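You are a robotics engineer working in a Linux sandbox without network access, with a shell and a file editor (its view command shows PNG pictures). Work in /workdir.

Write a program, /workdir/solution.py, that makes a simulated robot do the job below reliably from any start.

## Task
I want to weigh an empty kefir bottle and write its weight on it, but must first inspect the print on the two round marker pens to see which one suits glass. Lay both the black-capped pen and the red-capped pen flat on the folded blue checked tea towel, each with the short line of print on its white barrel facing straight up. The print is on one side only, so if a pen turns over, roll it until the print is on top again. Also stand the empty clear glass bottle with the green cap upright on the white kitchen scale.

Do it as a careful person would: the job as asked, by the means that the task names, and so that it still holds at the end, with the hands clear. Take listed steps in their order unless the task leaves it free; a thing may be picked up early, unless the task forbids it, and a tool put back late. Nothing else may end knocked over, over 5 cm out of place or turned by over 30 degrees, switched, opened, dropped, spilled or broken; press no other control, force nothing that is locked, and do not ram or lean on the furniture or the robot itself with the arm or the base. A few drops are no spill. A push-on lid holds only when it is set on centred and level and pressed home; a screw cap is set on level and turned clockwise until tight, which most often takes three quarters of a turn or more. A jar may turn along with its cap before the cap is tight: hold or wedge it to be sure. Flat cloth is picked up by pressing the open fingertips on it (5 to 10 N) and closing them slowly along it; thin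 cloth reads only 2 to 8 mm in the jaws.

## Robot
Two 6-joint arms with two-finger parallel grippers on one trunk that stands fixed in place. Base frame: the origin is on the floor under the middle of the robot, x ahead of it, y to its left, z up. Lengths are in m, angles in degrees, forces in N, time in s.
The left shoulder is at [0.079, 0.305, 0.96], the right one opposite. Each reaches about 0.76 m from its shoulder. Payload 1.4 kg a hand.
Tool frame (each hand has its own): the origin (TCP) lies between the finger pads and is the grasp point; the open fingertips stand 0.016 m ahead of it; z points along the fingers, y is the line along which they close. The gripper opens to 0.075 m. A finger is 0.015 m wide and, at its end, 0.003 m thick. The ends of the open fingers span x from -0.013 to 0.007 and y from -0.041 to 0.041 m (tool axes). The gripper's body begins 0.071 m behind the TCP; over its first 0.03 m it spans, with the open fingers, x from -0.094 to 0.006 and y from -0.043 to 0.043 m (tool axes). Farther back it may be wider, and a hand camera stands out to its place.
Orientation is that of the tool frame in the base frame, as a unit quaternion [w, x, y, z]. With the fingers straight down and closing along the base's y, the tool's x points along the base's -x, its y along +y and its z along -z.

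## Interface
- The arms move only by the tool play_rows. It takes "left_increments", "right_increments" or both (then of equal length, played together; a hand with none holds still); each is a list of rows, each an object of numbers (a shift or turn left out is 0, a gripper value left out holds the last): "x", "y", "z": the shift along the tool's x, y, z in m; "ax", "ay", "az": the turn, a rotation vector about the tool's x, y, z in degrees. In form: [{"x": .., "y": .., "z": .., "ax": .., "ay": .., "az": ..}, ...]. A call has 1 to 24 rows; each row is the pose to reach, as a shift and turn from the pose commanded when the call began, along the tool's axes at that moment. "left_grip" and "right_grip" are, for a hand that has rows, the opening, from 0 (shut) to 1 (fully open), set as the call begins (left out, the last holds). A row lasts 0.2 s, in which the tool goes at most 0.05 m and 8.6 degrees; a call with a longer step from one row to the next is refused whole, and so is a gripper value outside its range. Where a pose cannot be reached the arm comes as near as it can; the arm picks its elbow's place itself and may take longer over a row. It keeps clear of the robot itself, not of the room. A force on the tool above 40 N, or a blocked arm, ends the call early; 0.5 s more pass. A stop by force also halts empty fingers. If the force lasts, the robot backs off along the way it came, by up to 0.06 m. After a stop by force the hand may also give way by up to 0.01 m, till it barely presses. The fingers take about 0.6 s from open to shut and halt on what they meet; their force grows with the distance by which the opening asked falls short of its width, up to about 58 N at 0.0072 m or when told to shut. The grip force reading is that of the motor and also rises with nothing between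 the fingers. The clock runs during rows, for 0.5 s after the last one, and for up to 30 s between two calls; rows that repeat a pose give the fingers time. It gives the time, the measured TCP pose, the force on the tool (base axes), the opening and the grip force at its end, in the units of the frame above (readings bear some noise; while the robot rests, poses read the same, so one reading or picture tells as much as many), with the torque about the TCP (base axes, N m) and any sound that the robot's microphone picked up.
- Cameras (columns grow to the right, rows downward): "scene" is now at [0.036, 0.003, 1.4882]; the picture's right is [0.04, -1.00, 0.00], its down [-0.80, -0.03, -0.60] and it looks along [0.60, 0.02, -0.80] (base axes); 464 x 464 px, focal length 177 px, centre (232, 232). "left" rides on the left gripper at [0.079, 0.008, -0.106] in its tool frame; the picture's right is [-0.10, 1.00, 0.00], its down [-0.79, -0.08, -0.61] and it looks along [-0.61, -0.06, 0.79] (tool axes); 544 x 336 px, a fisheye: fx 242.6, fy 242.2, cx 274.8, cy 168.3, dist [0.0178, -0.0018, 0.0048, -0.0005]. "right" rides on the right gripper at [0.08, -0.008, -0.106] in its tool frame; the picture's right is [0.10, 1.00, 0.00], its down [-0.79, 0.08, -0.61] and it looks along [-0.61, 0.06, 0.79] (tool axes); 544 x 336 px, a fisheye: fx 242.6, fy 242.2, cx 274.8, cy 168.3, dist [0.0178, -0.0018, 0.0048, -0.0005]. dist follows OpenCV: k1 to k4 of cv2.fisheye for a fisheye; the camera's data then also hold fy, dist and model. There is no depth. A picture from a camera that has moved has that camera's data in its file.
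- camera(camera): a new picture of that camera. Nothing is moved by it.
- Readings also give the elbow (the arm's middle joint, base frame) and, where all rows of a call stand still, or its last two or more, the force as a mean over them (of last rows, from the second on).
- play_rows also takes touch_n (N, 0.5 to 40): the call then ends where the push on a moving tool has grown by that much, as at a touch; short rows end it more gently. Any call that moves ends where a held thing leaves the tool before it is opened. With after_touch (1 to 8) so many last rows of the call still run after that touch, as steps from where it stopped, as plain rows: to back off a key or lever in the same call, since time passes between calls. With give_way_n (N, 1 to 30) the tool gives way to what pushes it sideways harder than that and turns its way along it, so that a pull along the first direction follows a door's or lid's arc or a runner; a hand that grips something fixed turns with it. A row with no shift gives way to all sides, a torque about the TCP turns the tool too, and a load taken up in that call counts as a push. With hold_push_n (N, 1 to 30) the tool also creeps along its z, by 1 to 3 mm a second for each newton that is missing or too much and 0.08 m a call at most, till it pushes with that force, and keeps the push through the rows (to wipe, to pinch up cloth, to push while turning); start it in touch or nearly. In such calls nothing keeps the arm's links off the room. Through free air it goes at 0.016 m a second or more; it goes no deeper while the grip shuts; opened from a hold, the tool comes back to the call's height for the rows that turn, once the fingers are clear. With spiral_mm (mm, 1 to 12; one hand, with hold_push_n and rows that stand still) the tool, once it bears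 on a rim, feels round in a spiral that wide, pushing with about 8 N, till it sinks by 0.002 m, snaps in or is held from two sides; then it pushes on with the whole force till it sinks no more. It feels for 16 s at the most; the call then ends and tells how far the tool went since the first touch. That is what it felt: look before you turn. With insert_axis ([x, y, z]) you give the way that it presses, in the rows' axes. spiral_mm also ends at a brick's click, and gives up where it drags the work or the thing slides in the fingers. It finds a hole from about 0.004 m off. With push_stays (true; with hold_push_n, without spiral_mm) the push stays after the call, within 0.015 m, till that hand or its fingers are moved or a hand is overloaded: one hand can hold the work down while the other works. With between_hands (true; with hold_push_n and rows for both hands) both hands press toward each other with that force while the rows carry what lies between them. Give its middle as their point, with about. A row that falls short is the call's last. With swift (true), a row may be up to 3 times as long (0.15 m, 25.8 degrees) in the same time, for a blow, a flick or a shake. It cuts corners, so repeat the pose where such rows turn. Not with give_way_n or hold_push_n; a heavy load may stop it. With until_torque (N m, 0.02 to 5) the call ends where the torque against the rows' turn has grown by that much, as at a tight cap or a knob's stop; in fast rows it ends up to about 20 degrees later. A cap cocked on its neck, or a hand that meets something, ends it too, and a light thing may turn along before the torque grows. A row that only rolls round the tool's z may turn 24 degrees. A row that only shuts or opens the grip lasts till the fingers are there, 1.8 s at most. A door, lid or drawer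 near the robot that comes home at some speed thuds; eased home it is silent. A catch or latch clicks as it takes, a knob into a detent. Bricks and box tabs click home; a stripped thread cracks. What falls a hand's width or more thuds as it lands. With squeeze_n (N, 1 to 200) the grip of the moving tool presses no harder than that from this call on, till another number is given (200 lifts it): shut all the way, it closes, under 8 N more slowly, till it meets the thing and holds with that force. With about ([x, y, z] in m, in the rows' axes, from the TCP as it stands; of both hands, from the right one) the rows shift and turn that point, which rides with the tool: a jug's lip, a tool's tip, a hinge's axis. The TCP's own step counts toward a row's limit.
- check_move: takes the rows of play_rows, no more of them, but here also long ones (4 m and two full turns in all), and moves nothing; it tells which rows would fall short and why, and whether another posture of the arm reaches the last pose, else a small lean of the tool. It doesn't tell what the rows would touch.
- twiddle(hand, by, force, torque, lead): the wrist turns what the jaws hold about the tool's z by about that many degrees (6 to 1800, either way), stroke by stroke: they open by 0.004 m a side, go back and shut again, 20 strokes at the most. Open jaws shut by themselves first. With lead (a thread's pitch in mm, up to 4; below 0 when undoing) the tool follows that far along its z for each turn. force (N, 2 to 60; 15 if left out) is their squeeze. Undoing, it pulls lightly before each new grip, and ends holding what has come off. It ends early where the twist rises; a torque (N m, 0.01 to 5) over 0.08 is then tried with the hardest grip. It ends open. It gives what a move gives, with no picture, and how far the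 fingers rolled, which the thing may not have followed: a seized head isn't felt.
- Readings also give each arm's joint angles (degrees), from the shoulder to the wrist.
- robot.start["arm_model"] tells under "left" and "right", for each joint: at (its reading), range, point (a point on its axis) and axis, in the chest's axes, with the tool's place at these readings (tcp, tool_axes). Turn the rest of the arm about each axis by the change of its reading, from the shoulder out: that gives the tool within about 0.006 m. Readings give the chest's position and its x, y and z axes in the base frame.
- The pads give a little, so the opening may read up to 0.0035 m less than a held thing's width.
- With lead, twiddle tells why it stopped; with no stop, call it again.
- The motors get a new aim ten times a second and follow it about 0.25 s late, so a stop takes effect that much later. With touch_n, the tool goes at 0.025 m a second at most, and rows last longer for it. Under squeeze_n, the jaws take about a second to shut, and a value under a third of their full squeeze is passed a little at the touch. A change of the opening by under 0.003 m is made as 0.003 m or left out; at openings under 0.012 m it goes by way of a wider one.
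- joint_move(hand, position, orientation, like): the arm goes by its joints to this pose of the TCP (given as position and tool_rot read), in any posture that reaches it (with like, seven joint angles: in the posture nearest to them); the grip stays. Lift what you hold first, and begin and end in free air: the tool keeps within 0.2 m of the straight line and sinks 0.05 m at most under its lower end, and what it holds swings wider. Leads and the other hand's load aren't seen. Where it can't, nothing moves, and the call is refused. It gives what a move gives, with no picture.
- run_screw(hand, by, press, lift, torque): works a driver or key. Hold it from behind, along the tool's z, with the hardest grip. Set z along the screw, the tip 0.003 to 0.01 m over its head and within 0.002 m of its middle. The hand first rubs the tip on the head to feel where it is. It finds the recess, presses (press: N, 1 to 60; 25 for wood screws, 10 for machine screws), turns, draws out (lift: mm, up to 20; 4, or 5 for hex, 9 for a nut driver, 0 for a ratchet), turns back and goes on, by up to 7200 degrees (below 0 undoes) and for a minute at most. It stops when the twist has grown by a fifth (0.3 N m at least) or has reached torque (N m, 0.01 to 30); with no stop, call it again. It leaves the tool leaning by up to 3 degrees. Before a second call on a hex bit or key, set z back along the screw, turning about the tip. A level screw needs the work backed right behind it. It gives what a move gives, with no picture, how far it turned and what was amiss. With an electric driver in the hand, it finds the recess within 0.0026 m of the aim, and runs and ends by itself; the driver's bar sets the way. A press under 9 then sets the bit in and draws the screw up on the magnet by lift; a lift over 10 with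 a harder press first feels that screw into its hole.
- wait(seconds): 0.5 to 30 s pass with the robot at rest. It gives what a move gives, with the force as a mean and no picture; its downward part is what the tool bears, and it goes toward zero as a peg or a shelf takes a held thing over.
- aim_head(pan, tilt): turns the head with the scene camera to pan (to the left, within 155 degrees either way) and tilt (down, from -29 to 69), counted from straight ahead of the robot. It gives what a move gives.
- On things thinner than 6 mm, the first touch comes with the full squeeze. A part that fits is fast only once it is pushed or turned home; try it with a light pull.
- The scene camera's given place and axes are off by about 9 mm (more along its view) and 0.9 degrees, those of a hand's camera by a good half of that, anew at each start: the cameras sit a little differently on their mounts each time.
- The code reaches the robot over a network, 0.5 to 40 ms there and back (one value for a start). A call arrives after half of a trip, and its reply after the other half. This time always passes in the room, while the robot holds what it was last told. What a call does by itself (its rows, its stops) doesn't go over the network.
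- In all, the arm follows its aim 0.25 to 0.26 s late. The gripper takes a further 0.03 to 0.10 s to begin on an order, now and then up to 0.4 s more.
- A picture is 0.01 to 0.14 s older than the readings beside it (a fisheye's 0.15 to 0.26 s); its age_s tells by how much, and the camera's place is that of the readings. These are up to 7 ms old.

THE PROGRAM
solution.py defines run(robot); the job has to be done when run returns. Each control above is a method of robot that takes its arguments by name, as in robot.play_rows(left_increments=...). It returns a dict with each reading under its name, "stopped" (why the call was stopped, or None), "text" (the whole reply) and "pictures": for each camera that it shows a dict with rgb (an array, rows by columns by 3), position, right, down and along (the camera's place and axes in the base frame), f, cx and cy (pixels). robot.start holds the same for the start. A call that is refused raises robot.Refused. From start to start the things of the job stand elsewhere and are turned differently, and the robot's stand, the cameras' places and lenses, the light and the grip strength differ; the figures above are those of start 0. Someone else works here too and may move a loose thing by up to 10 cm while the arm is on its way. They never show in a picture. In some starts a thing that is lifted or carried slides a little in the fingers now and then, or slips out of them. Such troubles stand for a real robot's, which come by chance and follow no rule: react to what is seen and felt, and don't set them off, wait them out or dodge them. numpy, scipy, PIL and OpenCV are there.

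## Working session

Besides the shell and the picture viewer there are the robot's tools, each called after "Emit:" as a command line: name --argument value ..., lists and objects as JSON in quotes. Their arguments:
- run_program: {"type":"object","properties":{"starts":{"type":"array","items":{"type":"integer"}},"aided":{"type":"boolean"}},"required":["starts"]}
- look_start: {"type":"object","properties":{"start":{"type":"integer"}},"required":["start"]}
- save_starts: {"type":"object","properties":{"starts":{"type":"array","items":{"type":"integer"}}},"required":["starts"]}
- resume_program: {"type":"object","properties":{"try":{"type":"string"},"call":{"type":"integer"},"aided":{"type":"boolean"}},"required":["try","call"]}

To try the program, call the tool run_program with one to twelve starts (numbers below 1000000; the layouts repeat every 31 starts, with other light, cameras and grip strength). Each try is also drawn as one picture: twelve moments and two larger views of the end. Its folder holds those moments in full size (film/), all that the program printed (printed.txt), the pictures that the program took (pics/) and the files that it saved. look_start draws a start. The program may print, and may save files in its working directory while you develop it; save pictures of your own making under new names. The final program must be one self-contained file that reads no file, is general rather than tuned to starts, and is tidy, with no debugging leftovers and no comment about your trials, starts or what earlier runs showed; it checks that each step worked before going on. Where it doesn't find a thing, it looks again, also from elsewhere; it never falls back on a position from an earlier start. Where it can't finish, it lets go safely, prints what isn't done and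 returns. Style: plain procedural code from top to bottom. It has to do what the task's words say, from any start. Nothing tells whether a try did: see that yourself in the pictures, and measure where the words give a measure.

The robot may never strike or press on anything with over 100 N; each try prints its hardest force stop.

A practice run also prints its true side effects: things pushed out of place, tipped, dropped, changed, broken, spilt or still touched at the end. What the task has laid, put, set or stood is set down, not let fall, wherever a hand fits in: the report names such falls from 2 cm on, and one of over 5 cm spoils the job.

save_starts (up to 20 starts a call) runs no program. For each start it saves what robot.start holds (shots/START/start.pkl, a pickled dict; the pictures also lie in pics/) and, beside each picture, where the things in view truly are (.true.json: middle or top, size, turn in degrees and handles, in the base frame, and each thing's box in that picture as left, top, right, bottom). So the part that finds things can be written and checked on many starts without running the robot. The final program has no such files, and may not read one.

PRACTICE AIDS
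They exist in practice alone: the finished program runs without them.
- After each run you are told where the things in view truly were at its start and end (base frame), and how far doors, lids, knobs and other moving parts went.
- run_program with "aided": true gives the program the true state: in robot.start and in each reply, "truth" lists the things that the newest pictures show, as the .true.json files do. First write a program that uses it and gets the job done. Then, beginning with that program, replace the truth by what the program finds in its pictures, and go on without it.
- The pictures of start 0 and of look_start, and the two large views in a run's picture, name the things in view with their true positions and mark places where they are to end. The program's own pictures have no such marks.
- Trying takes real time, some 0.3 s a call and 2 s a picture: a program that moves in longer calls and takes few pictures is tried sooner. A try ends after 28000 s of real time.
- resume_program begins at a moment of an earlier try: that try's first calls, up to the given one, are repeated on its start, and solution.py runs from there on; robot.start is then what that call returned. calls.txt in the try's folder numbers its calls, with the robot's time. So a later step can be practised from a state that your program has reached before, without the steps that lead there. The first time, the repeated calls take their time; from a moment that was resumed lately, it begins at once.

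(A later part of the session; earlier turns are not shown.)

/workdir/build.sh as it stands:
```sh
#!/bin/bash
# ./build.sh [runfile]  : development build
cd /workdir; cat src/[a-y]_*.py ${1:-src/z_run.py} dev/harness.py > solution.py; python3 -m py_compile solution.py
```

```bash
cd /workdir && cat src/e_pens.py && cat src/z_run.py && cat dev/harness.py && cat off.py rep.py
```

```text
# ---------------------------------------------------------------- the pens

PEN_OPENING = 0.027
MOST_LEAN = 17.0
HIDDEN_ROLL = -150.0
# Ways to hold a pen: the hand's heading from the pen's, its tilt, its lean, the place on the barrel.
PEN_GRIPS = np.array([(flip, tilt, lean, along) for flip in (0, 180) for tilt in range(-22, 39, 4)
                      for lean in (0, -8, 8, -16, 16) for along in (0.0, -0.042)], float)
GRIP_COSTS = (((PEN_GRIPS[:, 1] - 8) / 24) ** 2 + (PEN_GRIPS[:, 2] / 7) ** 2
              + 0.8 * (PEN_GRIPS[:, 3] != 0))


def other_pen(rig, colour):
    return rig['things'].get(PENS[1 - PENS.index(colour)])


def grip_pose(centre, heading, grip):
    """The hand's pose that holds a lying pen by this grip, the fingertips just off the ground."""
    flip, tilt, lean, along = np.moveaxis(grip, -1, 0)
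    slant, roll = np.radians(tilt), np.radians(np.abs(lean))
    depth = (PEN_RADIUS - 0.0012 - (PEN_OPENING / 2 + 0.002) * np.sin(roll)) / np.cos(roll)
    down = np.stack([np.sin(slant), 0 * slant, np.cos(slant)], -1)
    in_tool = FINGERTIP - down * (depth - 0.004 * np.abs(np.sin(slant)))[..., None]
    axes = hand_axes(heading + flip, tilt, lean)
    return centre + along[..., None] * heading_vector(heading) - apply(axes, in_tool), axes


def pose_cost(rig, hand, position, axes):
    """How awkward true poses are: near the end of the arm's reach, or near the bottle."""
    read = as_read(rig, hand, position, axes)
    farther = unit(at_height(position - ARM_BASE[hand], 0.0)) + UP
    cost = np.where(joint_margin(hand, *read) > 3.0, 0.0, np.inf)
    for spare, price in ((0.004, np.inf), (0.012, 2.0), (0.022, 0.7), (0.035, 0.3)):
        cost = cost + np.where(joint_margin(hand, read[0] + spare * farther, read[1]) > 0, 0.0, price)
    cost = cost + (joints_for(hand, *read)[..., 5] / 110) ** 4
    gap = bottle_gap(rig, hand, position, axes)
    return cost + np.where(gap > 0.008, 4 * ramp(gap, 0.04, 0.008) ** 2, np.inf)


def distance_to_pen(pen, points):
    if pen is None:
        return np.ones(points.shape[:-1])
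    axis = heading_vector(pen['heading'])
    along = np.clip((points - pen['centre']) @ axis, -PEN_HALF, PEN_HALF)
    return flat_distance(points, pen['centre'] + along[..., None] * axis)


def holding_costs(rig, hand, colour, grips, centres, headings):
    """The cost of holding the pen by each grip (rows) at each lying place (columns)."""
    position, axes = grip_pose(centres[None], headings[None], grips[:, None])
    cost = pose_cost(rig, hand, position, axes)
    for side in (-0.019, 0.019):
        finger = position + apply(axes, FINGERTIP + [0.0, side, 0.0])
        blocked = ((surface_under(rig, finger) > centres[:, 2])
                   | (distance_to_pen(other_pen(rig, colour), finger) < PEN_RADIUS + 0.002))
        cost = cost + 6.0 * blocked
    return cost


def towel_slots(rig, colour):
    """Places for a pen on the towel: middles, headings and what speaks against each."""
    towel, other = rig['things']['towel'], other_pen(rig, colour)
    alone = other is None or inside_by(towel, other['centre']) < 0
    sidesteps = (-0.023, 0.023) if alone else np.arange(-0.046, 0.047, 0.0115)
    headings, aside = (grid.ravel() for grid in np.meshgrid(np.arange(0.0, 360, 12), sidesteps))
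    centres = towel['centre'] + PEN_RADIUS * UP + aside[:, None] * heading_vector(headings + 90)
    points = pen_points(centres, headings)
    margin = inside_by(towel, points).min(-1)
    gap = distance_to_pen(other, points).min(-1)
    cost = (3 * ramp(margin, 0.009, -0.002) + 4 * ramp(gap, 0.044, 0.026) ** 2
            + ramp(np.abs(aside), 0.025, 0.06))
    usable = (margin > -0.002) & (gap > 0.026)
    return centres[usable], headings[usable], cost[usable]


def counter_slots(rig, colour):
    """Free places on the counter between the arms, for passing a pen from hand to hand."""
    own = distance_to_pen(rig['things'][colour], at_height(MAP_XY, COUNTER_Z)) < 0.028
    free = np.maximum(rig['bare'], own) * (surface_under(rig, MAP_XY) == COUNTER_Z)
    if rig['things'].get('bottle') is not None:
        free *= flat_distance(MAP_XY, rig['things']['bottle']['foot']) > BOTTLE_RADIUS + 0.01
    room = CELL * cv2.distanceTransform(free.astype(np.uint8), cv2.DIST_L2, 5)
    x, y, headings = (grid.ravel() for grid in np.meshgrid(
        np.arange(0.36, 0.57, 0.025), np.arange(-0.15, 0.16, 0.025), np.arange(0.0, 360, 30)))
    centres = at_height(np.c_[x, y], COUNTER_Z + PEN_RADIUS)
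    spare = map_value(room, pen_points(centres, headings)).min(-1)
    usable = (spare > 0.026) & (map_value(room, centres) > 0.04)
    return centres[usable], headings[usable], 1.5 * ramp(spare[usable], 0.055, 0.026)


def slot_costs(rig, hand, colour, slots):
    """For each grip and slot, the cost of moving the pen there; None if it cannot be gripped."""
    pen = rig['things'][colour]
    taking = GRIP_COSTS + holding_costs(rig, hand, colour, PEN_GRIPS, pen['centre'][None],
                                        np.array([pen['heading']]))[:, 0]
    chosen = np.argsort(taking)[:40]
    chosen = chosen[np.isfinite(taking[chosen])]
    if len(chosen) == 0 or len(slots[0]) == 0:
        return None
    way = 3 * flat_distance(slots[0], pen['centre']) + np.abs(wrap(slots[1] - pen['heading'])) / 200
    laying = holding_costs(rig, hand, colour, PEN_GRIPS[chosen], slots[0], slots[1])
    return PEN_GRIPS[chosen], taking[chosen, None] + laying + slots[2] + way


def onward_costs(rig, hand, colour, slots):
    """For each slot on the counter, the cost for this hand to take the pen on to the towel."""
    plain = PEN_GRIPS[:, 2] == 0
    centres, headings, against = towel_slots(rig, colour)
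    laying = holding_costs(rig, hand, colour, PEN_GRIPS[plain], centres, headings) + against
    taking = holding_costs(rig, hand, colour, PEN_GRIPS[plain], slots[0], slots[1])
    return (taking + (GRIP_COSTS[plain] + laying.min(1, initial=np.inf))[:, None]).min(0)


def room_left_costs(rig, colour, slots):
    """For each slot on the empty towel, how hard it makes it to lay the second pen beside it."""
    second = PENS[1 - PENS.index(colour)]
    pen = rig['things'].get(second)
    if pen is None or inside_by(rig['things']['towel'], pen['centre']) >= 0:
        return 0.0
    plans = [slot_costs(rig, hand, second, slots) for hand in HANDS]
    direct = np.min([np.full(len(slots[0]), 7.0)] + [plan[1].min(0) for plan in plans if plan], 0)
    points = pen_points(slots[0], slots[1])
    apart = np.array([distance_to_pen({'centre': centre, 'heading': heading}, points).min(-1)
                      for centre, heading in zip(slots[0], slots[1])]) > 0.04
    return np.where(apart, direct, 7.0).min(1)


def plan_pen_move(rig, colour):
    """The best next move of a pen: onto the towel, or to where the other hand can take it on."""
    best = {'cost': np.inf}
    for goal in ('towel', 'counter'):
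        if best['cost'] < 4.0:
            break
        slots = towel_slots(rig, colour) if goal == 'towel' else counter_slots(rig, colour)
        later = room_left_costs(rig, colour, slots) if goal == 'towel' else 0.0
        for hand, partner in (HANDS, HANDS[::-1]):
            options = slot_costs(rig, hand, colour, slots)
            if options is None:
                continue
            grips, costs = options
            if goal == 'counter':
                costs = costs + 2.0 + onward_costs(rig, partner, colour, slots)
            costs = costs + 1.0 * (flat_distance(true_pose(rig, hand)[0],
                                                 rig['things'][colour]['centre']) > 0.15)
            grip, slot = np.unravel_index(np.argmin(costs + later), costs.shape)
            if costs[grip, slot] < best['cost']:
                best = {'cost': costs[grip, slot], 'hand': hand, 'grip': grips[grip], 'goal': goal,
                        'centre': slots[0][slot], 'heading': slots[1][slot]}
    note('plan', colour, best)  # DEV
    return best if np.isfinite(best['cost']) else None


def inspect_pen(rig, colour, plan):
    """Hovers over a pen and measures it closely.  Returns None if it is not there."""
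    hand, pen = plan['hand'], rig['things'][colour]
    park(rig, HANDS[1 - HANDS.index(hand)])
    position, axes = grip_pose(pen['centre'], pen['heading'], plan['grip'])
    goal = drawn_back(hand, (position + 0.05 * UP, axes), 0.01)
    rise(rig, hand, goal[0][2])
    travel(rig, hand, goal, 0.15, FULL_OPENING)
    set_jaws(rig, hand, FULL_OPENING)
    view = look(rig, hand)
    if view['matches'] is None:
        return None
    return see_pen(rig, view, colour, pen['centre'], 0.12)


def leaned_for_roll(rig, hand, pen, grip):
    """The grip, leaned after the print so that leaning back when laying it down rolls it up."""
    roll = HIDDEN_ROLL if pen['roll'] is None else pen['roll']
    wanted = np.clip(grip[2] + 0.5 * roll * np.cos(np.radians(grip[0])), -MOST_LEAN, MOST_LEAN)
    for lean in np.linspace(wanted, grip[2], 6):
        leaned = np.array([grip[0], grip[1], lean, grip[3]])
        if np.isfinite(pose_cost(rig, hand, *grip_pose(pen['centre'], pen['heading'], leaned))):
            break
    return leaned


def holds_pen(rig, hand):
    return 0.011 < rig['now'][hand + '_opening'] < 0.023


def take_pen(rig, colour, plan):
    """Centres the jaws on the pen and grips it.  Returns its pose in the tool frame, or None."""
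    hand, pen = plan['hand'], rig['things'][colour]
    grip = leaned_for_roll(rig, hand, pen, plan['grip'])
    position, axes = grip_pose(pen['centre'], pen['heading'], grip)
    if not move(rig, hand, [(position + 0.024 * UP, axes)], 0.04, 0.045):
        return None
    for height, opening in ((0.024, 0.045), (0.004, 0.038)):
        set_jaws(rig, hand, opening)
        if not settle(rig, hand, (position + height * UP, axes), 0.002, 0.003, 3):
            return None
        seen = see_pen(rig, look(rig, hand), colour, pen['centre'], 0.02)
        if seen is None or abs(wrap(seen['heading'] - pen['heading'])) > 10:
            return None
        pen = seen
        position, axes = grip_pose(pen['centre'], pen['heading'], grip)
    set_jaws(rig, hand, PEN_OPENING)
    if not settle(rig, hand, (position, axes), 0.0006, 0.0012, 8):
        return None
    set_jaws(rig, hand, 0.0, squeeze_n=40)
    set_jaws(rig, hand, 0.0)
    if not holds_pen(rig, hand):
        return None
    position, axes = true_pose(rig, hand)
    in_plane = np.array([1.0, 0.0, 1.0])
    return {'centre': in_plane * (axes.T @ (pen['centre'] - position)),
            'axis': unit(in_plane * (axes.T @ pen['axis']))}


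def pen_in_hand(rig, hand, view, held):
    """Measures anew how the pen lies in the jaws: its middle, its axis and its print's side."""
    position, axes = true_pose(rig, hand)
    axis = axes @ held['axis']
    frame = np.column_stack([axis, axes[:, 1], np.cross(axis, axes[:, 1])])
    centre, axis, _, fitting = fit_barrel(view, position + axes @ held['centre'], frame,
                                          [0.004, 0.0006, 0.002, 3.0, 0.7, 0.002])
    roll = print_roll(view, centre, axis)
    note('held', axes.T @ (centre - position) * 1e3, held['centre'] * 1e3, 'pitch', np.degrees(axis[2]), np.degrees(frame[2, 0]), 'fit', fitting, 'roll', roll)  # DEV
    if fitting < 0.4:
        return dict(held, roll=None)
    return {'centre': axes.T @ (centre - position), 'axis': axes.T @ axis, 'roll': roll}


def laying_pose(rig, hand, held, roll, centre, heading):
    """The hand's pose that lays the held pen flat at a place, its print as far up as can be."""
    axes = true_pose(rig, hand)[1]
    axis = axes @ held['axis']
    level = turn(1, np.degrees(np.arcsin(axis[2]))) @ turn(2, -heading_of(axis)) @ axes
    corners = FINGERTIP + [(x, y, 0.0) for x in (-0.004, 0.004) for y in (-0.011, 0.011)]
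    best_cost, best = np.inf, None
    for change in np.arange(-44.0, 45.0):
        axes = turn(2, heading) @ turn(0, change) @ level
        digging = max(0.0, -PEN_RADIUS - ((corners - held['centre']) @ axes[2]).min())
        position = centre - axes @ held['centre'] + digging * UP
        cost = (abs(roll + change) + 0.01 * abs(change) + 20000 * max(0.0, digging - 0.0005)
                + 20 * max(0.0, 3.0 - joint_margin(hand, *as_read(rig, hand, position, axes))))
        if cost < best_cost:
            best_cost, best = cost, (position, axes)
    note('laying', roll, best_cost, 'lean', np.degrees(np.arcsin(best[1][2, 1])))  # DEV
    return best


def carry_pen(rig, colour, plan, held):
    """Carries the held pen low to above its slot.  Returns the hand's view there, or None."""
    hand = plan['hand']
    position, axes = true_pose(rig, hand)
    centre, heading = position + axes @ held['centre'], heading_of(axes @ held['axis'])
    swept = centre + np.linspace(0, 1, 12)[:, None] * (plan['centre'] - centre)
    turned = heading + np.linspace(0, 1, 12) * wrap(plan['heading'] - heading)
    crosses = distance_to_pen(other_pen(rig, colour), pen_points(swept, turned)).min() < 0.028
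    z = COUNTER_Z + PEN_RADIUS + (0.046 if crosses else 0.034)
    if not nudge(rig, hand, (position + (z - centre[2] + 0.004) * UP, axes), 0.05):
        return None
    axes = turn(2, plan['heading'] - heading) @ axes
    if not travel(rig, hand, (at_height(plan['centre'], z) - axes @ held['centre'], axes), 0.12):
        return None
    set_jaws(rig, hand, 0.0)
    return look(rig, hand) if holds_pen(rig, hand) else None


def renew_slot(rig, colour, plan, view):
    """Looks whether the towel is still where it was; if not, picks a new slot and returns True."""
    before = rig['things']['towel']
    scene = look(rig, 'scene')
    towel = find_slab([view, scene], 'towel', before['centre'], 0.14)
    if towel is None or flat_distance(towel['centre'], before['centre']) < 0.008:
        return False
    rig['things']['towel'] = towel
    centres, headings, against = towel_slots(rig, colour)
    costs = holding_costs(rig, plan['hand'], colour, plan['grip'][None], centres, headings)[0]
    slot = np.argmin(costs + against + np.abs(wrap(headings - plan['heading'])) / 100)
    plan.update(centre=centres[slot], heading=headings[slot])
    return True


def move_pen(rig, colour, plan):
    """Takes the pen, lays it in its slot and lets go.  Returns False if anything went amiss."""
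    hand, pen = plan['hand'], rig['things'][colour]
    held = take_pen(rig, colour, plan)
    if held is None:
        return False
    for _ in range(3):
        view = carry_pen(rig, colour, plan, held)
        if view is None:
            return False
        if plan['goal'] != 'towel' or not renew_slot(rig, colour, plan, view):
            break
    held = pen_in_hand(rig, hand, view, held)
    roll = next(value for value in (held['roll'], pen['roll'], HIDDEN_ROLL) if value is not None)
    position, axes = laying_pose(rig, hand, held, roll, plan['centre'], plan['heading'])
    if not (move(rig, hand, [(position + 0.008 * UP, axes)], 0.03)
            and settle(rig, hand, (position - 0.001 * UP, axes), 0.004, 0.001, 3)
            and holds_pen(rig, hand)):
        return False
    dev_look(rig, hand, 'down')  # DEV
    set_jaws(rig, hand, 0.025)
    dev_look(rig, hand, 'opened')  # DEV
    set_jaws(rig, hand, 0.034)
    rig['things'][colour] = {'centre': plan['centre'], 'heading': plan['heading']}
    return rise(rig, hand, position[2] + 0.04, 0.05)


def pen_lies_right(rig, pen, tolerance):
    margin = inside_by(rig['things']['towel'], pen_points(pen['centre'], pen['heading'])).min()
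    return (pen['roll'] is not None and abs(pen['roll']) < tolerance and margin > -0.004
            and abs(pen['axis'][2]) < 0.07)


def lay_pen(rig, colour):
    """Moves and rolls a pen until a close look shows it on the towel with its print on top."""
    things = rig['things']
    for attempt in range(14):
        if things[colour] is None or things['towel'] is None:
            return False
        plan = plan_pen_move(rig, colour)
        if plan is None:
            return False
        before, pen = things[colour], inspect_pen(rig, colour, plan)
        if pen is None:
            overview(rig)
            continue
        things[colour] = pen
        if pen_lies_right(rig, pen, 6.0 + 0.5 * attempt):
            return True
        if (flat_distance(pen['centre'], before['centre']) > 0.02
                or abs(wrap(pen['heading'] - before['heading'])) > 10):
            continue
        if not move_pen(rig, colour, plan):
            set_jaws(rig, plan['hand'], 0.034)
            overview(rig)
    return False


def run(robot):
    rig = new_rig(robot)
    calibrate(rig)
    for colour in PENS:
        overview(rig)
        print(colour, lay_pen(rig, colour))
    overview(rig)


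import pickle as _pk, time as _tm, traceback as _tb
_LOG=[];_F=open('notes.txt','w');_T={'t':0}
np.set_printoptions(suppress=True,linewidth=250,precision=4)
def _fmt(x):
    if isinstance(x,(float,np.floating)): return '%.4g'%x if abs(x)>0.01 else '%.4f'%x
    if isinstance(x,np.ndarray): return '['+' '.join(_fmt(float(y)) for y in x.ravel())+']'
    if isinstance(x,dict): return ' '.join(k+'='+_fmt(v) for k,v in x.items())
    return str(x)
def note(*a): _F.write('%d %.1f '%(len(_LOG)-1,_T['t'])+' '.join(map(_fmt,a))+'\n');_F.flush()
def dev_look(rig,hand,tag):
    if 'truth' in rig['now']: note('devlook',tag,rig['now'][hand+'_opening']);look(rig,hand);note('tcp',true_pose(rig,hand)[0])
class _Wrap:
    def __init__(s,r): s._r=r;s.start=r.start;s.Refused=r.Refused;_LOG.append(('start',{},r.start))
    def __getattr__(s,n):
        f=getattr(s._r,n)
        def g(**k):
            r=f(**k);_LOG.append((n,k,r));_T['t']=r.get('time_s',_T['t'])
            if n=='camera':
                note('CAM',k['camera'],*['%s%s y%.0f t%s'%(x['name'].split()[-1][:3],x['centre'],x['yaw'],x['tilt']) for x in r.get('truth',[]) if x['name'] in('marker pen','glass bottle','folded tea towel')])
            return r
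        return g
_run=run
def run(robot):
    t=_tm.process_time()
    try: _run(_Wrap(robot))
    except Exception: print(_tb.format_exc()[-900:])
    finally: _pk.dump(_LOG,open('log.pkl','wb'));note('cpu',_tm.process_time()-t)
import glob,pickle,json,time,types,sys
for _f in sorted(glob.glob('/workdir/src/[a-y]_*.py')): exec(compile(open(_f).read(),_f,'exec'))
np.set_printoptions(suppress=True,linewidth=220,precision=3)
NOTES=[];VERB=[False]
def note(*a):
    NOTES.append(a)
    if VERB[0]: print('   ',*[np.round(x,3) if isinstance(x,(float,np.floating,np.ndarray)) else x for x in a])
def rig_of(start): return new_rig(types.SimpleNamespace(start=start))
def rep(f,a,b):
    s=open(f).read(); assert s.count(a)==1,(s.count(a),a); open(f,'w').write(s.replace(a,b))
def repfun(f,name,b):
    import re
    s=open(f).read(); m=re.search(r'^def '+name+r'\(.*?(?=^def |^# ----|\Z)',s,re.S|re.M); assert m,name
    open(f,'w').write(s[:m.start()]+(b.strip('\n')+'\n\n\n' if b.strip() else '')+s[m.end():])
```

```bash
cd /workdir && grep -n "def fit_outline" -A 55 src/b_vision.py | sed -n 18,58p; cat t8.py; ./build.sh; timeout 550 python3 t8.py 0 40 2>&1 | tail -50
```

```text
150-        best = (rise * (1 - 0.3 * (steps / reach) ** 4)).argmax(1)
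151-        found = edge + steps[best, None] * inward
152-        weight = ramp(rise[np.arange(len(best)), best], 0.02, 0.1)
153-
154-        def misses(trial):
155-            blur_bias = trial[-1]
156-            return ((outline(trial[:-1])[0] - found) * inward).sum(1) + blur_bias
157-
158-        for _ in range(2):
159-            trust = weight / np.hypot(1.0, misses(values) / (0.25 * reach))
160-            values = least_squares(lambda trial: np.r_[trust * misses(trial), trial / spread],
161-                                   values, x_scale=spread, max_nfev=6).x
162-    return values[:-1], np.mean((np.abs(misses(values)) < 1.0) & (weight > 0.3))
163-
164-
165-# ---------------------------------------------------------------- where the hands truly are
166-
167-def finger_edges(opening):
168-    """Tool-frame points on the outline of the fingers, farther along it, and inside it."""
169-    rows = []
170-    for side in (-1, 1):
171-        def outer(z):
172-            thickness = np.interp(z, FINGER_Z, FINGER_THICKNESS)
173-            return np.c_[np.full(len(z), 0.007), side * (opening / 2 + thickness), z]
174-
175-        def inner(z):
176-            gap = opening / 2 + 0.052 * (0.016 - z)
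177-            return np.c_[np.interp(z, FINGER_Z, FINGER_FLARE), side * gap, z]
178-
179-        z = np.linspace(-0.038, 0.013, 40)
180-        rows += [(outer(z), outer(z + 0.002), inner(z)), (inner(z), inner(z + 0.002), outer(z))]
181-        end = np.tile([0.007, side * (opening / 2 + 0.0012), 0.016], (3, 1))
182-        rows.append((end, end + [0.0, 0.001, 0.0], end - [0.0, 0.0, 0.005]))
183-    return np.concatenate([np.array(row) for row in rows], 1)
184-
185-
186-def calibrate_mount(rig, hand, picture):
187-    """Finds from the outline of the fingers how the camera sits on the hand."""
188-    view = make_view(rig, hand, picture)
from off import *
for s in range(int(sys.argv[1]),int(sys.argv[2])):
    d=pickle.load(open(f'shots/{s}/start.pkl','rb'));rig=rig_of(d);t=json.load(open(f'shots/{s}/pics/000_scene.true.json'))['things']
    P=sorted([x for x in t if x['name']=='marker pen'],key=lambda x:x['centre'][1]);t={x['name']:x for x in t}
    t0=time.time();balance_colours(rig,'scene',d['pictures']['scene']);v=make_view(rig,'scene',d['pictures']['scene']);o=f'{s:2d}'
    e=lambda a,b:'%4.0f %4.0f'%tuple((a[:2]-np.array(b[:2]))*1e3)
    a=find_slab([v],'towel');o+=' tow %.2f '%NOTES[-1][2]+(e(a['centre'],t['folded tea towel']['centre'])+' %3.0f'%((a['heading']-t['folded tea towel']['yaw']+45)%90-45) if a else 'none')
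    a=find_slab([v],'scale');o+=' |sc %.2f '%NOTES[-1][2]+(e(a['pan'],t['kitchen scale pan']['top']) if a else 'none')
    for c,p in zip(('black','red'),P):
        a=spot_pen(v,c,0.919,np.array([.55,0]),.6);o+=f' |{c} %.2f '%NOTES[-1][2]+(e(a['centre'],p['centre'])+' %3.0f'%wrap(a['heading']-p['yaw']) if a else 'none')
    for b in green_blobs(v):
        k=(COUNTER_Z+CAP_HEIGHT-v['place'][2])/b['ray'][2];p=v['place']+k*b['ray']
        o+=' |g '+e(p,t['glass bottle']['centre'])+' %.2f'%(b['distance']/k)
    print(o,'%.0fs'%(time.time()-t0))
 0 tow 0.80  -13   -2   1 |sc 0.87  -12   -6 |black 0.85  -11   -3  -1 |red 0.87   -9   -3  -2 |g   -9  516 0.78 |g  -26   -5 1.14 |g  -63 -554 0.94 3s
 1 tow 0.88   -5  -13   0 |sc 0.88   -2  -14 |black 0.84    1  -20   0 |red 0.91    1  -12  -1 |g  107  521 0.79 |g   80 -590 0.99 |g   -3  -11 1.05 |g -185  571 1.35 3s
 2 tow 0.88   15   -8   0 |sc 0.93   28    0 |black 0.90   17  -14  -1 |red 0.94   20   -4   1 |g  117  618 0.72 |g   27 -540 1.10 |g   32   -8 1.00 3s
 3 tow 0.95    3    7   0 |sc 0.95    8   20 |black 0.82    2   -4  -1 |red 0.84   -3   10  -1 |g   43 -587 1.00 |g   28   14 0.93 3s
 4 tow 0.86   -4   -9   0 |sc 0.86    0  -14 |black 0.75    8  -13  -1 |red 0.92    2   -7  -1 |g  -19 -502 1.03 |g   -9  -10 1.08 |g   25  576 0.72 3s
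 5 tow 0.80  -15    9  -1 |sc 0.89  -12    8 |black 0.62  -12   18   0 |red 0.93  -12    7   0 |g  -11 -425 1.22 |g  -23    8 1.06 3s
 6 tow 0.90   -3    8   0 |sc 0.88    2   12 |black 0.88   51  573 -176 |red 0.93   -1    9  -1 |g    8    9 1.08 |g    3 -565 0.97 3s
 7 tow 0.88  -17  -17   0 |sc 0.78  -16  -12 |black 0.87   -9  -21   0 |red 0.94  -14  -14   0 |g   42  593 0.87 |g   10 -540 1.01 |g  -14  -11 1.09 3s
 8 tow 0.92   -3  -15   0 |sc 0.91    2  -10 |black 0.90   -0  -25   0 |red 0.91    3  -14  -1 |g  -24 -502 0.96 |g   18  623 0.70 |g    9  -15 0.96 3s
 9 tow 0.92    6   -3  -1 |sc 0.91   12    2 |black 0.61    5   -6  -5 |red 0.84   10   -3  -3 |g  181  570 0.75 |g  116 -587 0.99 |g   17   -0 1.02 3s
10 tow 0.88   -3   -1   0 |sc 0.90    2    2 |black 0.74    2   -1  -2 |red 0.88    8   -1  -1 |g   50  596 0.74 |g    1 -524 1.00 |g    1    1 1.04 3s
11 tow 0.92    6    4   0 |sc 0.92   10    8 |black 0.83    9   -4  -1 |red 0.89   14    3  -1 |g   86  697 0.68 |g   32 -447 1.04 |g   15    2 1.03 |g -231  770 0.74 3s
12 tow 0.88   21   13   1 |sc 0.96   28   22 |black 0.77   27   12   0 |red 0.94   26   15   1 |g  120  722 0.78 |g   37   11 0.95 |g   27 -476 1.11 3s
13 tow 0.80    8   12   0 |sc 0.67   12    8 |black 0.56    7   17  -2 |red 0.92   12    9   0 |g   92  585 0.76 |g   28 -528 1.10 |g    5    8 1.04 3s
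14 tow 0.92   13    0   0 |sc 0.93   16    6 |black 0.83   18  -10   0 |red 0.95   16    1   0 |g   59 -532 1.13 |g   96  619 0.72 |g   27    3 1.01 3s
15 tow 0.89   -4  -18   0 |sc 0.91    0  -18 |black 0.78    2  -22  -3 |red 0.88    4  -16  -1 |g   57  611 0.80 |g   37 -531 1.02 |g    6  -17 1.04 |g -256  673 0.72 3s
16 tow 0.89   -9   -2   0 |sc 0.90    0   12 |black 0.71  -31  697 165 |red 0.88    1    9  -1 |g   10    6 0.95 |g  -20 -576 0.98 3s
17 tow 0.84    7   11   0 |sc 0.94   14   16 |black 0.72    5   10  -1 |red 0.93   13   12  -1 |g   15    9 1.11 |g  -48 -554 1.05 3s
18 tow 0.90    0   -6   0 |sc 0.92    4    0 |black 0.76    7  -14  -2 |red 0.89    6    0  -1 |g    0 -575 1.14 |g   11   -2 1.09 |g   35  552 0.71 3s
19 tow 0.92   17   -2   1 |sc 0.78   24    8 |black 0.88   26  -14   0 |red 0.92   29    8  -1 |g  139  634 0.82 |g   41    8 1.06 |g   57 -585 1.08 |g -209  637 1.83 3s
20 tow 0.82   -8   12   0 |sc 0.92    0   14 |black 0.85   -9    8  -1 |red 0.91   -0   12  -1 |g  -39 -536 1.24 |g   -3    9 1.10 3s
21 tow 0.85    7    2  -1 |sc 0.88   16    2 |black 0.90   14    1  -2 |red 0.94   14   -1   0 |g   20  636 0.71 |g    7   -1 1.07 |g  -48 -461 0.98 3s
22 tow 0.91  -10  -21  -2 |sc 0.87    4  -20 |black 0.43 none |red 0.90    1  -17  -2 |g  174  551 0.73 |g  105 -570 0.97 |g   -5  -20 0.99 2s
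23 tow 0.83   -6    8   0 |sc 0.89   -2    4 |black 0.88   -4    6   0 |red 0.89   -1    6   0 |g   21 -546 1.09 |g   39  500 0.88 |g  -10    2 1.06 2s
24 tow 0.92   12    8   0 |sc 0.93   22   19 |black 0.86   29  623 -72 |red 0.92   24   14  -1 |g   77  703 0.76 |g   35    8 1.00 |g    3 -480 1.09 2s
25 tow 0.84   -9    7   0 |sc 0.89   -2    6 |black 0.83   -5    5   0 |red 0.89    0    7  -2 |g   -4 -532 1.26 |g   -7    4 1.07 |g    8  519 0.95 2s
26 tow 0.87  -20    9   1 |sc 0.87  -18    6 |black 0.67  -13    8   0 |red 0.91  -14    7  -1 |g  -43 -502 1.14 |g  -11  605 0.80 |g  -22   10 1.06 2s
27 tow 0.86   -2    7   0 |sc 0.90    6    6 |black 0.57   -4   10  -6 |red 0.88    7    7   0 |g  108  638 0.70 |g   -5    1 1.00 |g   -1 -469 1.13 |g -222  697 0.56 2s
28 tow 0.89    8    7   1 |sc 0.89    8   10 |black 0.91   15   -4   1 |red 0.94   10    8   0 |g   -7 -479 0.97 |g   22  657 0.71 |g   15   10 0.96 2s
29 tow 0.88   12   -6   0 |sc 0.92   16    0 |black 0.87   24  -14   0 |red 0.94   16   -3   0 |g   82  579 0.74 |g   26   -0 0.95 |g   39 -569 1.03 |g -238  610 1.60 2s
30 tow 0.87   13    3   0 |sc 0.55   20    2 |black 0.82   66  554  45 |red 0.92   15    6  -1 |g   30  575 0.80 |g   18    1 1.06 |g  -89  468 1.87 |g  -68 -592 1.04 2s
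31 tow 0.79    2    6   1 |sc 0.88    4    4 |black 0.79    8    3   1 |red 0.88    6    3   0 |g   21  544 0.76 |g   -4    3 1.18 |g  -29 -559 1.06 |g -272  597 2.38 2s
32 tow 0.85   -3    2  -1 |sc 0.89    4    0 |black 0.88   -0   -2   1 |red 0.92    5   -1  -1 |g  128  542 0.75 |g   60 -561 1.04 |g   -0   -3 1.06 2s
33 tow 0.83   -6   11   1 |sc 0.78  -10   10 |black 0.88    0   12   0 |red 0.92   -3    8   1 |g   32  586 0.78 |g  -17   13 1.01 |g   -2 -492 1.04 2s
34 tow 0.89  -11   -1  -1 |sc 0.93   -2    0 |black 0.80   -6   -3  -1 |red 0.87   -9   -4   0 |g   -1 -558 1.00 |g   -4   -5 1.01 |g    6  486 1.00 2s
35 tow 0.86  -10   11   1 |sc 0.88  -10   12 |black 0.84    2    6  -1 |red 0.92   -8   14   0 |g  -16 -477 1.18 |g  -12   14 1.00 2s
36 tow 0.86   13   -7   1 |sc 0.88   12   -4 |black 0.91   20   -7   0 |red 0.94   15   -7   0 |g   46 -456 0.82 |g   69  651 0.69 |g   15   -3 0.96 2s
37 tow 0.86  -15   -4   0 |sc 0.80  -14   -8 |black 0.65   40  548 -174 |red 0.91  -10   -8  -1 |g   20  534 0.79 |g  -24   -7 1.05 |g  -35 -546 0.99 |g -283  603 0.60 2s
38 tow 0.89   -9    9   1 |sc 0.94   -8   18 |black 0.83   -3    5   0 |red 0.94   -7   12   1 |g    3 -508 1.10 |g    2   14 0.99 2s
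39 tow 0.85   -6    1   0 |sc 0.85   -6   -6 |black 0.90    1   -5   0 |red 0.89   -3   -3   0 |g  -41 -468 0.84 |g  -17   -1 0.99 2s
```

Emit:
run_program --starts '[0]' --aided true

```text
start 0: the program ran to its end; ended at 879 s after 688 calls; force stops 0; side effects: none; picture: runs/005_start0/film.png
truly, at the start (base frame, m): marker pen middle [0.52, -0.295, 0.919], turned 150.0 degrees; folded tea towel middle [0.483, -0.108, 0.918], turned -101.0 degrees; marker pen middle [0.527, 0.081, 0.919], turned -12.0 degrees; glass bottle middle [0.715, 0.066, 1.023], turned -92.0 degrees; kitchen scale pan top [0.538, 0.22, 0.928], turned -90.0 degrees; kitchen scale tare button middle [0.434, 0.165, 0.929], slid to -0.0 (shut 0.0, open 0.002); kitchen scale middle [0.52, 0.22, 0.919], turned -90.0 degrees; top left unit drawer middle [0.577, 0.45, 0.786], slid to 0.0 (shut 0.0, open 0.475); second left unit drawer middle [0.577, 0.45, 0.641], slid to 0.0 (shut 0.0, open 0.475); right middle cupboard door middle [0.379, -0.449, 0.515], turned to 0.0 degrees (shut 0.0, open 108.0); kitchen timer middle [0.66, 0.54, 0.927], turned -80.0 degrees; dial middle [0.66, 0.54, 0.958], turned to 0.0 degrees (shut 0.0, open 355.0); muslin jar cover middle [0.73, -0.44, 0.91], its own corners [[0.635, -0.378, 0.91], [0.668, -0.535, 0.91], [0.825, -0.502, 0.91], [0.792, -0.345, 0.91]], 100% lying open
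truly, at the end (base frame, m): marker pen middle [0.456, -0.166, 0.934], turned 145.0 degrees; folded tea towel middle [0.469, -0.152, 0.918], turned -98.0 degrees; marker pen middle [0.449, 0.068, 0.919], turned -14.0 degrees; glass bottle middle [0.715, 0.066, 1.023], turned -92.0 degrees; kitchen scale pan top [0.538, 0.22, 0.928], turned -90.0 degrees; kitchen scale tare button middle [0.434, 0.165, 0.929], slid to -0.0 (shut 0.0, open 0.002); wooden spoon middle [0.42, -0.85, 0.918], turned -90.0 degrees; kitchen scale middle [0.52, 0.22, 0.919], turned -90.0 degrees; dial middle [0.66, 0.54, 0.958], turned to 0.0 degrees (shut 0.0, open 355.0); top left unit drawer middle [0.577, 0.45, 0.786], slid to 0.0 (shut 0.0, open 0.475); kitchen timer middle [0.66, 0.54, 0.927], turned -80.0 degrees
truly, parts that move: kitchen scale tare button slides from 0 (shut) to 2 (open) mm: -0 at the start, -0 to -0 on the way, -0 at the end; top left unit drawer slides from 0 (shut) to 475 (open) mm: 0 at the start, 0 to 0 on the way, 0 at the end; second left unit drawer slides from 0 (shut) to 475 (open) mm: 0 at the start, 0 to 0 on the way, 0 at the end; right middle cupboard door turns from 0 (shut) to 108 (open) degrees: 0 at the start, 0 to 0 on the way, 0 at the end; dial turns from 0 (shut) to 355 (open) degrees: 0 at the start, 0 to 0 on the way, 0 at the end; left middle cupboard door turns from 0 (shut) to 108 (open) degrees: 0 at the start, 0 to 0 on the way, 0 at the end
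black False
red False
```

```bash
cd /workdir; ls runs/005_start0 | head; wc runs/005_start0/notes.txt; cut -c1-230 runs/005_start0/notes.txt | head -150
```

```text
calls.txt
film
film.png
log.pkl
notes.txt
pics
printed.txt
solution.py
 1094 12722 82546 runs/005_start0/notes.txt
1 1.9 travel left [0.2464 0.5222 1.05] gap 1 detour 0.0000
3 6.8 travel right [0.2464 -0.5222 1.05] gap 1 detour 0.0000
5 9.8 CAM scene pen[0.52, -0.295, 0.919] y150 t0 tow[0.483, -0.108, 0.918] y-101 t0 pen[0.527, 0.081, 0.919] y-12 t0 bot[0.715, 0.066, 1.023] y-92 t0
6 9.8 CAM scene pen[0.52, -0.295, 0.919] y150 t0 tow[0.483, -0.108, 0.918] y-101 t0 pen[0.527, 0.081, 0.919] y-12 t0 bot[0.715, 0.066, 1.023] y-92 t0
6 9.8 slab towel 0.8052 [0.4697 -0.1097] 80
6 9.8 slab scale 0.881 [0.508 0.214] 0.0000
6 9.8 spot black 0.8478 [0.5094 -0.2978] 150
6 9.8 spot red 0.8679 [0.5182 0.07778] 346
6 9.8 cap [0.7064 0.5814 0.91] 1.984
6 9.8 cap [0.6883 0.06036 0.91] 0.3354
6 9.8 cap [0.6524 -0.4885 0.91] 0.9464
6 9.8 travel left [0.4732 0.0996 0.995] gap 0.1149 detour 0.0000
9 17.6 CAM left pen[0.52, -0.295, 0.919] y150 t0 tow[0.483, -0.108, 0.918] y-101 t0 pen[0.449, 0.068, 0.919] y-14 t0 bot[0.715, 0.066, 1.023] y-92 t0
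9 17.6 mount left [-2.614 -6.348 10.6] [-0.1893 0.04455 -0.1037] 0.9518
9 17.6 locate left 1151 [-9.471 -5.193 -3.528] [-1.31 0.859 1.039]
9 17.6 travel left [0.2464 0.5222 1.05] gap 0.1374 detour 0.0000
10 22.8 travel right [0.4594 -0.298 0.995] gap 0.3159 detour 0.0000
13 26.7 CAM right pen[0.52, -0.295, 0.919] y150 t0 tow[0.483, -0.108, 0.918] y-101 t0 pen[0.449, 0.068, 0.919] y-14 t0 bot[0.715, 0.066, 1.023] y-92 t0
13 26.7 mount right [0.8952 -3.037 -1.062] [0.3645 0.07438 -0.1574] 0.9518
13 26.7 locate right 1072 [-10.49 0.6081 -1.586] [0.8066 0.7435 -1.51]
13 26.7 travel right [0.2464 -0.5222 1.05] gap 0.3405 detour 0.0000
14 30.7 level [-0.08488 -0.6855]
14 30.7 locate left 1171 [0.6485 -4.111 -1.868] [-1.379 0.665 1.076]
14 30.7 spot red 0.8985 [0.4517 0.06355] 345
14 30.7 ink 0.4064 10.41 -21.59
14 30.7 pen [0.4477 0.06396 0.9186] -14.49 pitch -0.07013 stretch 0.9748 fit 1 roll 10.66
14 30.7 locate right 1099 [-0.504 -3.379 -0.02759] [0.8954 0.4147 -1.469]
14 30.7 spot black 0.916 [0.5209 -0.3017] 151
14 30.7 ink 0.3961 5.865 -28.13
14 30.7 pen [0.5179 -0.299 0.9186] 150.1 pitch 0.1647 stretch 0.9776 fit 1 roll 6.684
14 30.7 locate left 1236 [9.095 -0.7763 1.919] [-1.381 0.6685 1.075]
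14 30.7 locate right 1134 [7.402 -11.09 4.318] [0.8952 0.4108 -1.467]
15 30.7 CAM scene pen[0.52, -0.295, 0.919] y150 t0 tow[0.483, -0.108, 0.918] y-101 t0 pen[0.449, 0.068, 0.919] y-14 t0 bot[0.715, 0.066, 1.023] y-92 t0
15 30.7 slab towel 0.8793 [0.491 -0.1155] 80
15 30.7 slab scale 0.941 [0.532 0.22] 0.0000
15 30.7 spot black 0.8698 [0.5333 -0.3083] 150
15 30.7 spot red 0.8905 [0.4643 0.06409] 345
15 30.7 cap [0.752 0.6161 0.91] 2.293
15 30.7 cap [0.7349 0.06379 0.91] 0.1856
15 30.7 cap [0.6965 -0.5202 0.91] 1.105
15 30.7 cap [0.4349 0.6891 0.91] 3.211
15 30.7 plan black cost=2.022 hand=right grip=[180 22 0.0000 0.0000] goal=towel centre=[0.4775 -0.1341 0.9352] heading=144
15 30.7 travel right [0.5206 -0.3065 0.9787] gap 0.3387 detour 0.0000
18 41.2 CAM right pen[0.52, -0.295, 0.919] y150 t0 tow[0.483, -0.108, 0.918] y-101 t0 pen[0.449, 0.068, 0.919] y-14 t0 bot[0.715, 0.066, 1.023] y-92 t0
18 41.2 locate right 1247 [6.748 -10.52 2.99] [1.145 0.05332 -1.741]
18 41.2 spot black 0.9218 [0.5351 -0.3092] 151
18 41.2 ink 0.411 14.71 -7.286
18 41.2 pen [0.5299 -0.3068 0.9185] 150.1 pitch 0.2514 stretch 0.9998 fit 1 roll 9.361
20 44.6   settle 2.071 [1.455 1.312 -2.712] [0.158 0.2101 0.04809]
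21 45.6   settle 0.8918 [1.255 0.2121 -1.112] [0.1609 0.09285 0.1972]
22 45.6 CAM right pen[0.52, -0.295, 0.919] y150 t0 tow[0.483, -0.108, 0.918] y-101 t0 pen[0.449, 0.068, 0.919] y-14 t0 bot[0.715, 0.066, 1.023] y-92 t0
22 45.6 locate right 913 [6.924 -10.38 2.732] [1.081 0.04541 -1.726]
22 45.6 spot black 0.9198 [0.5335 -0.3086] 150
22 45.6 ink 0.3973 11.04 -2.959
22 45.6 pen [0.53 -0.3069 0.9185] 150.1 pitch 0.3665 stretch 0.9998 fit 1 roll 9.084
23 47.2   settle 0.9317 [-0.7711 -0.2807 -19.27] [0.1657 -0.2431 0.2707]
24 49.0   settle -0.5368 [-0.1711 -0.4807 0.4325] [-0.2314 -0.1777 -0.02468]
25 49.0 CAM right pen[0.52, -0.295, 0.919] y150 t0 tow[0.483, -0.108, 0.918] y-101 t0 pen[0.449, 0.068, 0.919] y-14 t0 bot[0.715, 0.066, 1.023] y-92 t0
25 49.0 locate right 574 [7.294 -10.4 2.187] [1.084 0.06687 -1.817]
25 49.0 spot black 0.8558 [0.5335 -0.3087] 150
25 49.0 ink 0.3865 11.96 -2.036
25 49.0 pen [0.5302 -0.3071 0.9185] 150.1 pitch 0.4163 stretch 0.9999 fit 1 roll 8.958
26 50.5   settle -2.164 [-1.96 -1.518 -1.585] [0.1805 0.1685 -0.1472]
27 51.5   settle -1.307 [-1.96 -0.5179 -1.485] [0.09739 0.3041 -0.1382]
28 52.4   settle -0.4253 [-1.56 0.2821 -1.485] [0.23 0.504 -0.3178]
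29 53.4   settle -0.9526 [-1.36 -0.4179 -1.085] [0.1606 0.5537 -0.08163]
30 54.3   settle 0.6324 [0.4401 0.3821 -0.9852] [-0.2199 0.01868 -0.1746]
31 55.2   settle 0.4287 [0.5401 0.08213 -1.085] [-0.0245 0.1356 0.1196]
34 59.1 travel right [0.4747 -0.1308 0.9649] gap 0.2221 detour 0.0000
37 62.6 CAM right pen[0.468, -0.124, 0.954] y145 t1 tow[0.483, -0.108, 0.918] y-101 t0 pen[0.449, 0.068, 0.919] y-14 t0 bot[0.715, 0.066, 1.023] y-92 t0
37 62.6 locate right 950 [7.454 -8.105 2.371] [1.443 -0.8983 -1.845]
38 62.6 CAM scene pen[0.468, -0.124, 0.954] y145 t1 tow[0.483, -0.108, 0.918] y-101 t0 pen[0.449, 0.068, 0.919] y-14 t0 bot[0.715, 0.066, 1.023] y-92 t0
38 62.6 slab towel 0.7184 [0.491 -0.1155] 79
38 62.6 ink 0.3815 12.29 -1.715
38 62.6 held [0.659 0.4348 13.21] [0.6828 0.0000 12.92] pitch -1.176 -0.4421 fit 0.6625 roll 7.241
38 62.6 laying 7.241 0.3106 lean 2.152
39 65.0   settle -0.1916 [1.426 -1.199 -3.669] [-0.7735 -0.2064 0.4544]
40 65.9   settle -0.7598 [0.02553 -0.7986 -3.169] [0.3333 0.03341 0.0871]
41 66.9   settle -1.327 [-0.9745 -0.7986 -2.369] [0.3525 0.2553 -0.1744]
42 67.8 devlook down 0.0157
43 67.8 CAM right pen[0.468, -0.123, 0.936] y144 t8 tow[0.485, -0.109, 0.918] y-100 t0 pen[0.449, 0.068, 0.919] y-14 t0 bot[0.715, 0.066, 1.023] y-92 t0
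43 67.8 locate right 705 [5.958 -6.654 1.548] [1.297 -0.992 -2.165]
43 67.8 tcp [0.4731 -0.1302 0.9479]
44 69.3 devlook opened 0.0246
45 69.3 CAM right pen[0.469, -0.122, 0.936] y144 t0 tow[0.485, -0.109, 0.918] y-100 t0 pen[0.449, 0.068, 0.919] y-14 t0 bot[0.715, 0.066, 1.023] y-92 t0
45 69.3 locate right 679 [5.904 -6.817 1.442] [1.183 -0.9234 -2.302]
45 69.3 tcp [0.4728 -0.1304 0.9474]
47 73.5 plan black cost=0.5313 hand=right grip=[180 22 0.0000 0.0000] goal=towel centre=[0.4775 -0.1341 0.9352] heading=144
47 73.5 travel right [0.4657 -0.136 0.9952] gap 0.2419 detour 0.0000
50 75.4 CAM right pen[0.469, -0.123, 0.936] y144 t0 tow[0.485, -0.109, 0.918] y-100 t0 pen[0.449, 0.068, 0.919] y-14 t0 bot[0.715, 0.066, 1.023] y-92 t0
50 75.4 locate right 1370 [6.521 -7.853 2.614] [1.389 -0.8168 -1.854]
50 75.4 spot black 0.8938 [0.4847 -0.1344] 145
50 75.4 ink 0.3973 13.81 -10.19
50 75.4 pen [0.4781 -0.1315 0.935] 143.6 pitch 0.2739 stretch 0.9998 fit 1 roll 10.25
52 79.5   settle 1.126 [0.4893 0.7454 -3.088] [0.7351 0.0286 -0.05249]
53 80.4   settle -0.309 [0.08932 -0.3546 0.8122] [-0.3817 -0.1201 0.07001]
54 80.4 CAM right pen[0.469, -0.123, 0.936] y144 t0 tow[0.485, -0.109, 0.918] y-100 t0 pen[0.449, 0.068, 0.919] y-14 t0 bot[0.715, 0.066, 1.023] y-92 t0
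54 80.4 locate right 983 [7.029 -8.914 2.746] [1.228 -0.996 -1.804]
54 80.4 spot black 0.8677 [0.4846 -0.1362] 143
54 80.4 ink 0.4583 3.958 -2.042
54 80.4 pen [0.4786 -0.1318 0.9349] 143.5 pitch 0.3692 stretch 0.9998 fit 1 roll 8.587
55 82.2   settle 1.565 [-0.4573 0.03895 -19.64] [-0.1132 0.2873 0.105]
56 84.1   settle 0.2894 [0.1427 0.339 0.6611] [-0.5446 -0.03148 0.322]
57 84.1 CAM right pen[0.469, -0.123, 0.936] y144 t0 tow[0.485, -0.109, 0.918] y-100 t0 pen[0.449, 0.068, 0.919] y-14 t0 bot[0.715, 0.066, 1.023] y-92 t0
57 84.1 locate right 669 [7.444 -7.935 2.028] [1.436 -0.9443 -1.967]
57 84.1 spot black 0.7681 [0.4848 -0.1368] 141
57 84.1 ink 0.3847 2.825 -1.175
57 84.1 pen [0.4788 -0.1321 0.935] 143.6 pitch 0.4333 stretch 1 fit 0.9875 roll 7.836
58 85.7   settle -0.7407 [0.1068 -1.288 -2.184] [-0.789 -0.09489 0.3913]
59 86.7   settle -0.2607 [-0.09323 -0.4882 -2.084] [-0.0029 0.3466 -0.05347]
60 87.6   settle 0.123 [-0.5932 0.4118 -1.684] [0.1164 0.4084 -0.1922]
61 88.6   settle 0.2547 [-0.4932 0.5118 -1.584] [0.08441 0.3009 -0.1794]
62 89.5   settle 0.2015 [-0.2932 0.3118 -1.484] [0.1397 0.1476 -0.2924]
63 90.5   settle -0.01602 [-0.3932 0.1118 -1.484] [0.3713 0.2569 0.1354]
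64 91.4   settle 0.02561 [-0.2932 0.1118 -1.284] [0.319 0.1363 0.0422]
65 92.4   settle -0.3347 [-0.09323 -0.4882 -1.284] [0.0961 -0.05458 -0.1606]
69 96.6 travel right [0.4758 -0.1316 0.9649] gap 0.2189 detour 0.0000
72 98.3 CAM right pen[0.467, -0.122, 0.946] y144 t6 tow[0.484, -0.11, 0.918] y-100 t0 pen[0.449, 0.068, 0.919] y-14 t0 bot[0.715, 0.066, 1.023] y-92 t0
72 98.3 locate right 845 [6.711 -6.21 1.506] [1.266 -0.9387 -2.186]
73 98.3 CAM scene pen[0.467, -0.122, 0.946] y144 t6 tow[0.484, -0.11, 0.918] y-100 t0 pen[0.449, 0.068, 0.919] y-14 t0 bot[0.715, 0.066, 1.023] y-92 t0
73 98.3 slab towel 0.6866 [0.4907 -0.1175] 80
73 98.3 ink 0.4025 18.89 -1.11
73 98.3 held [1.706 0.4663 12.54] [1.887 -0.0000 12.45] pitch 0.4128 1.031 fit 0.7875 roll 13.78
73 98.3 laying 13.78 0.363 lean 8.345
74 101.2   settle -1.288 [1.159 -1.716 -4.712] [-0.8467 -0.3249 0.5156]
75 102.4   settle -0.8463 [-0.04062 -0.5162 -2.712] [0.3929 0.1375 -0.1497]
76 103.3   settle -0.8158 [-0.04062 -0.5162 -2.512] [0.3929 0.1375 -0.1497]
77 104.3 devlook down 0.0157
78 104.3 CAM right pen[0.467, -0.126, 0.936] y144 t9 tow[0.485, -0.11, 0.918] y-100 t0 pen[0.449, 0.068, 0.919] y-14 t0 bot[0.715, 0.066, 1.023] y-92 t0
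78 104.3 locate right 675 [5.515 -6.875 0.9495] [1.321 -0.881 -2.177]
78 104.3 tcp [0.4727 -0.1345 0.948]
79 106.7 devlook opened 0.0246
80 106.7 CAM right pen[0.468, -0.125, 0.936] y144 t0 tow[0.485, -0.111, 0.918] y-100 t0 pen[0.449, 0.068, 0.919] y-14 t0 bot[0.715, 0.066, 1.023] y-92 t0
80 106.7 locate right 685 [6.151 -7.841 0.76] [1.319 -0.8344 -2.104]
80 106.7 tcp [0.4745 -0.1333 0.9491]
82 110.1 plan black cost=0.5301 hand=right grip=[180 22 0.0000 0.0000] goal=towel centre=[0.4775 -0.1341 0.9352] heading=144
83 111.1 travel right [0.4657 -0.136 0.9952] gap 0.2455 detour 0.0000
86 113.0 CAM right pen[0.467, -0.126, 0.936] y144 t0 tow[0.484, -0.112, 0.918] y-100 t0 pen[0.449, 0.068, 0.919] y-14 t0 bot[0.715, 0.066, 1.023] y-92 t0
86 113.0 locate right 1387 [6.358 -8.083 2.635] [1.316 -0.9322 -1.938]
86 113.0 spot black 0.8838 [0.4808 -0.1365] 145
86 113.0 ink 0.4081 14.84 -9.156
86 113.0 pen [0.4765 -0.135 0.935] 143.4 pitch 0.2843 stretch 0.9998 fit 1 roll 10.41
88 116.7   settle 0.982 [0.9828 0.2052 -2.936] [0.6282 -0.01276 0.02687]
89 116.7 CAM right pen[0.467, -0.126, 0.936] y144 t0 tow[0.484, -0.112, 0.918] y-100 t0 pen[0.449, 0.068, 0.919] y-14 t0 bot[0.715, 0.066, 1.023] y-92 t0
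89 116.7 locate right 1034 [7.46 -8.302 2.54] [1.401 -0.8811 -1.939]
89 116.7 spot black 0.8723 [0.483 -0.1397] 143
89 116.7 ink 0.4218 5.459 -2.541
89 116.7 pen [0.4769 -0.1352 0.9349] 143.4 pitch 0.3919 stretch 0.9998 fit 1 roll 8.691
90 118.4   settle 2.56 [0.4174 0.4979 -22.54] [0.4302 -0.1258 0.1805]
91 120.2   settle -0.5008 [-1.083 0.09787 -0.7351] [-0.1672 -0.2266 -0.2117]
```

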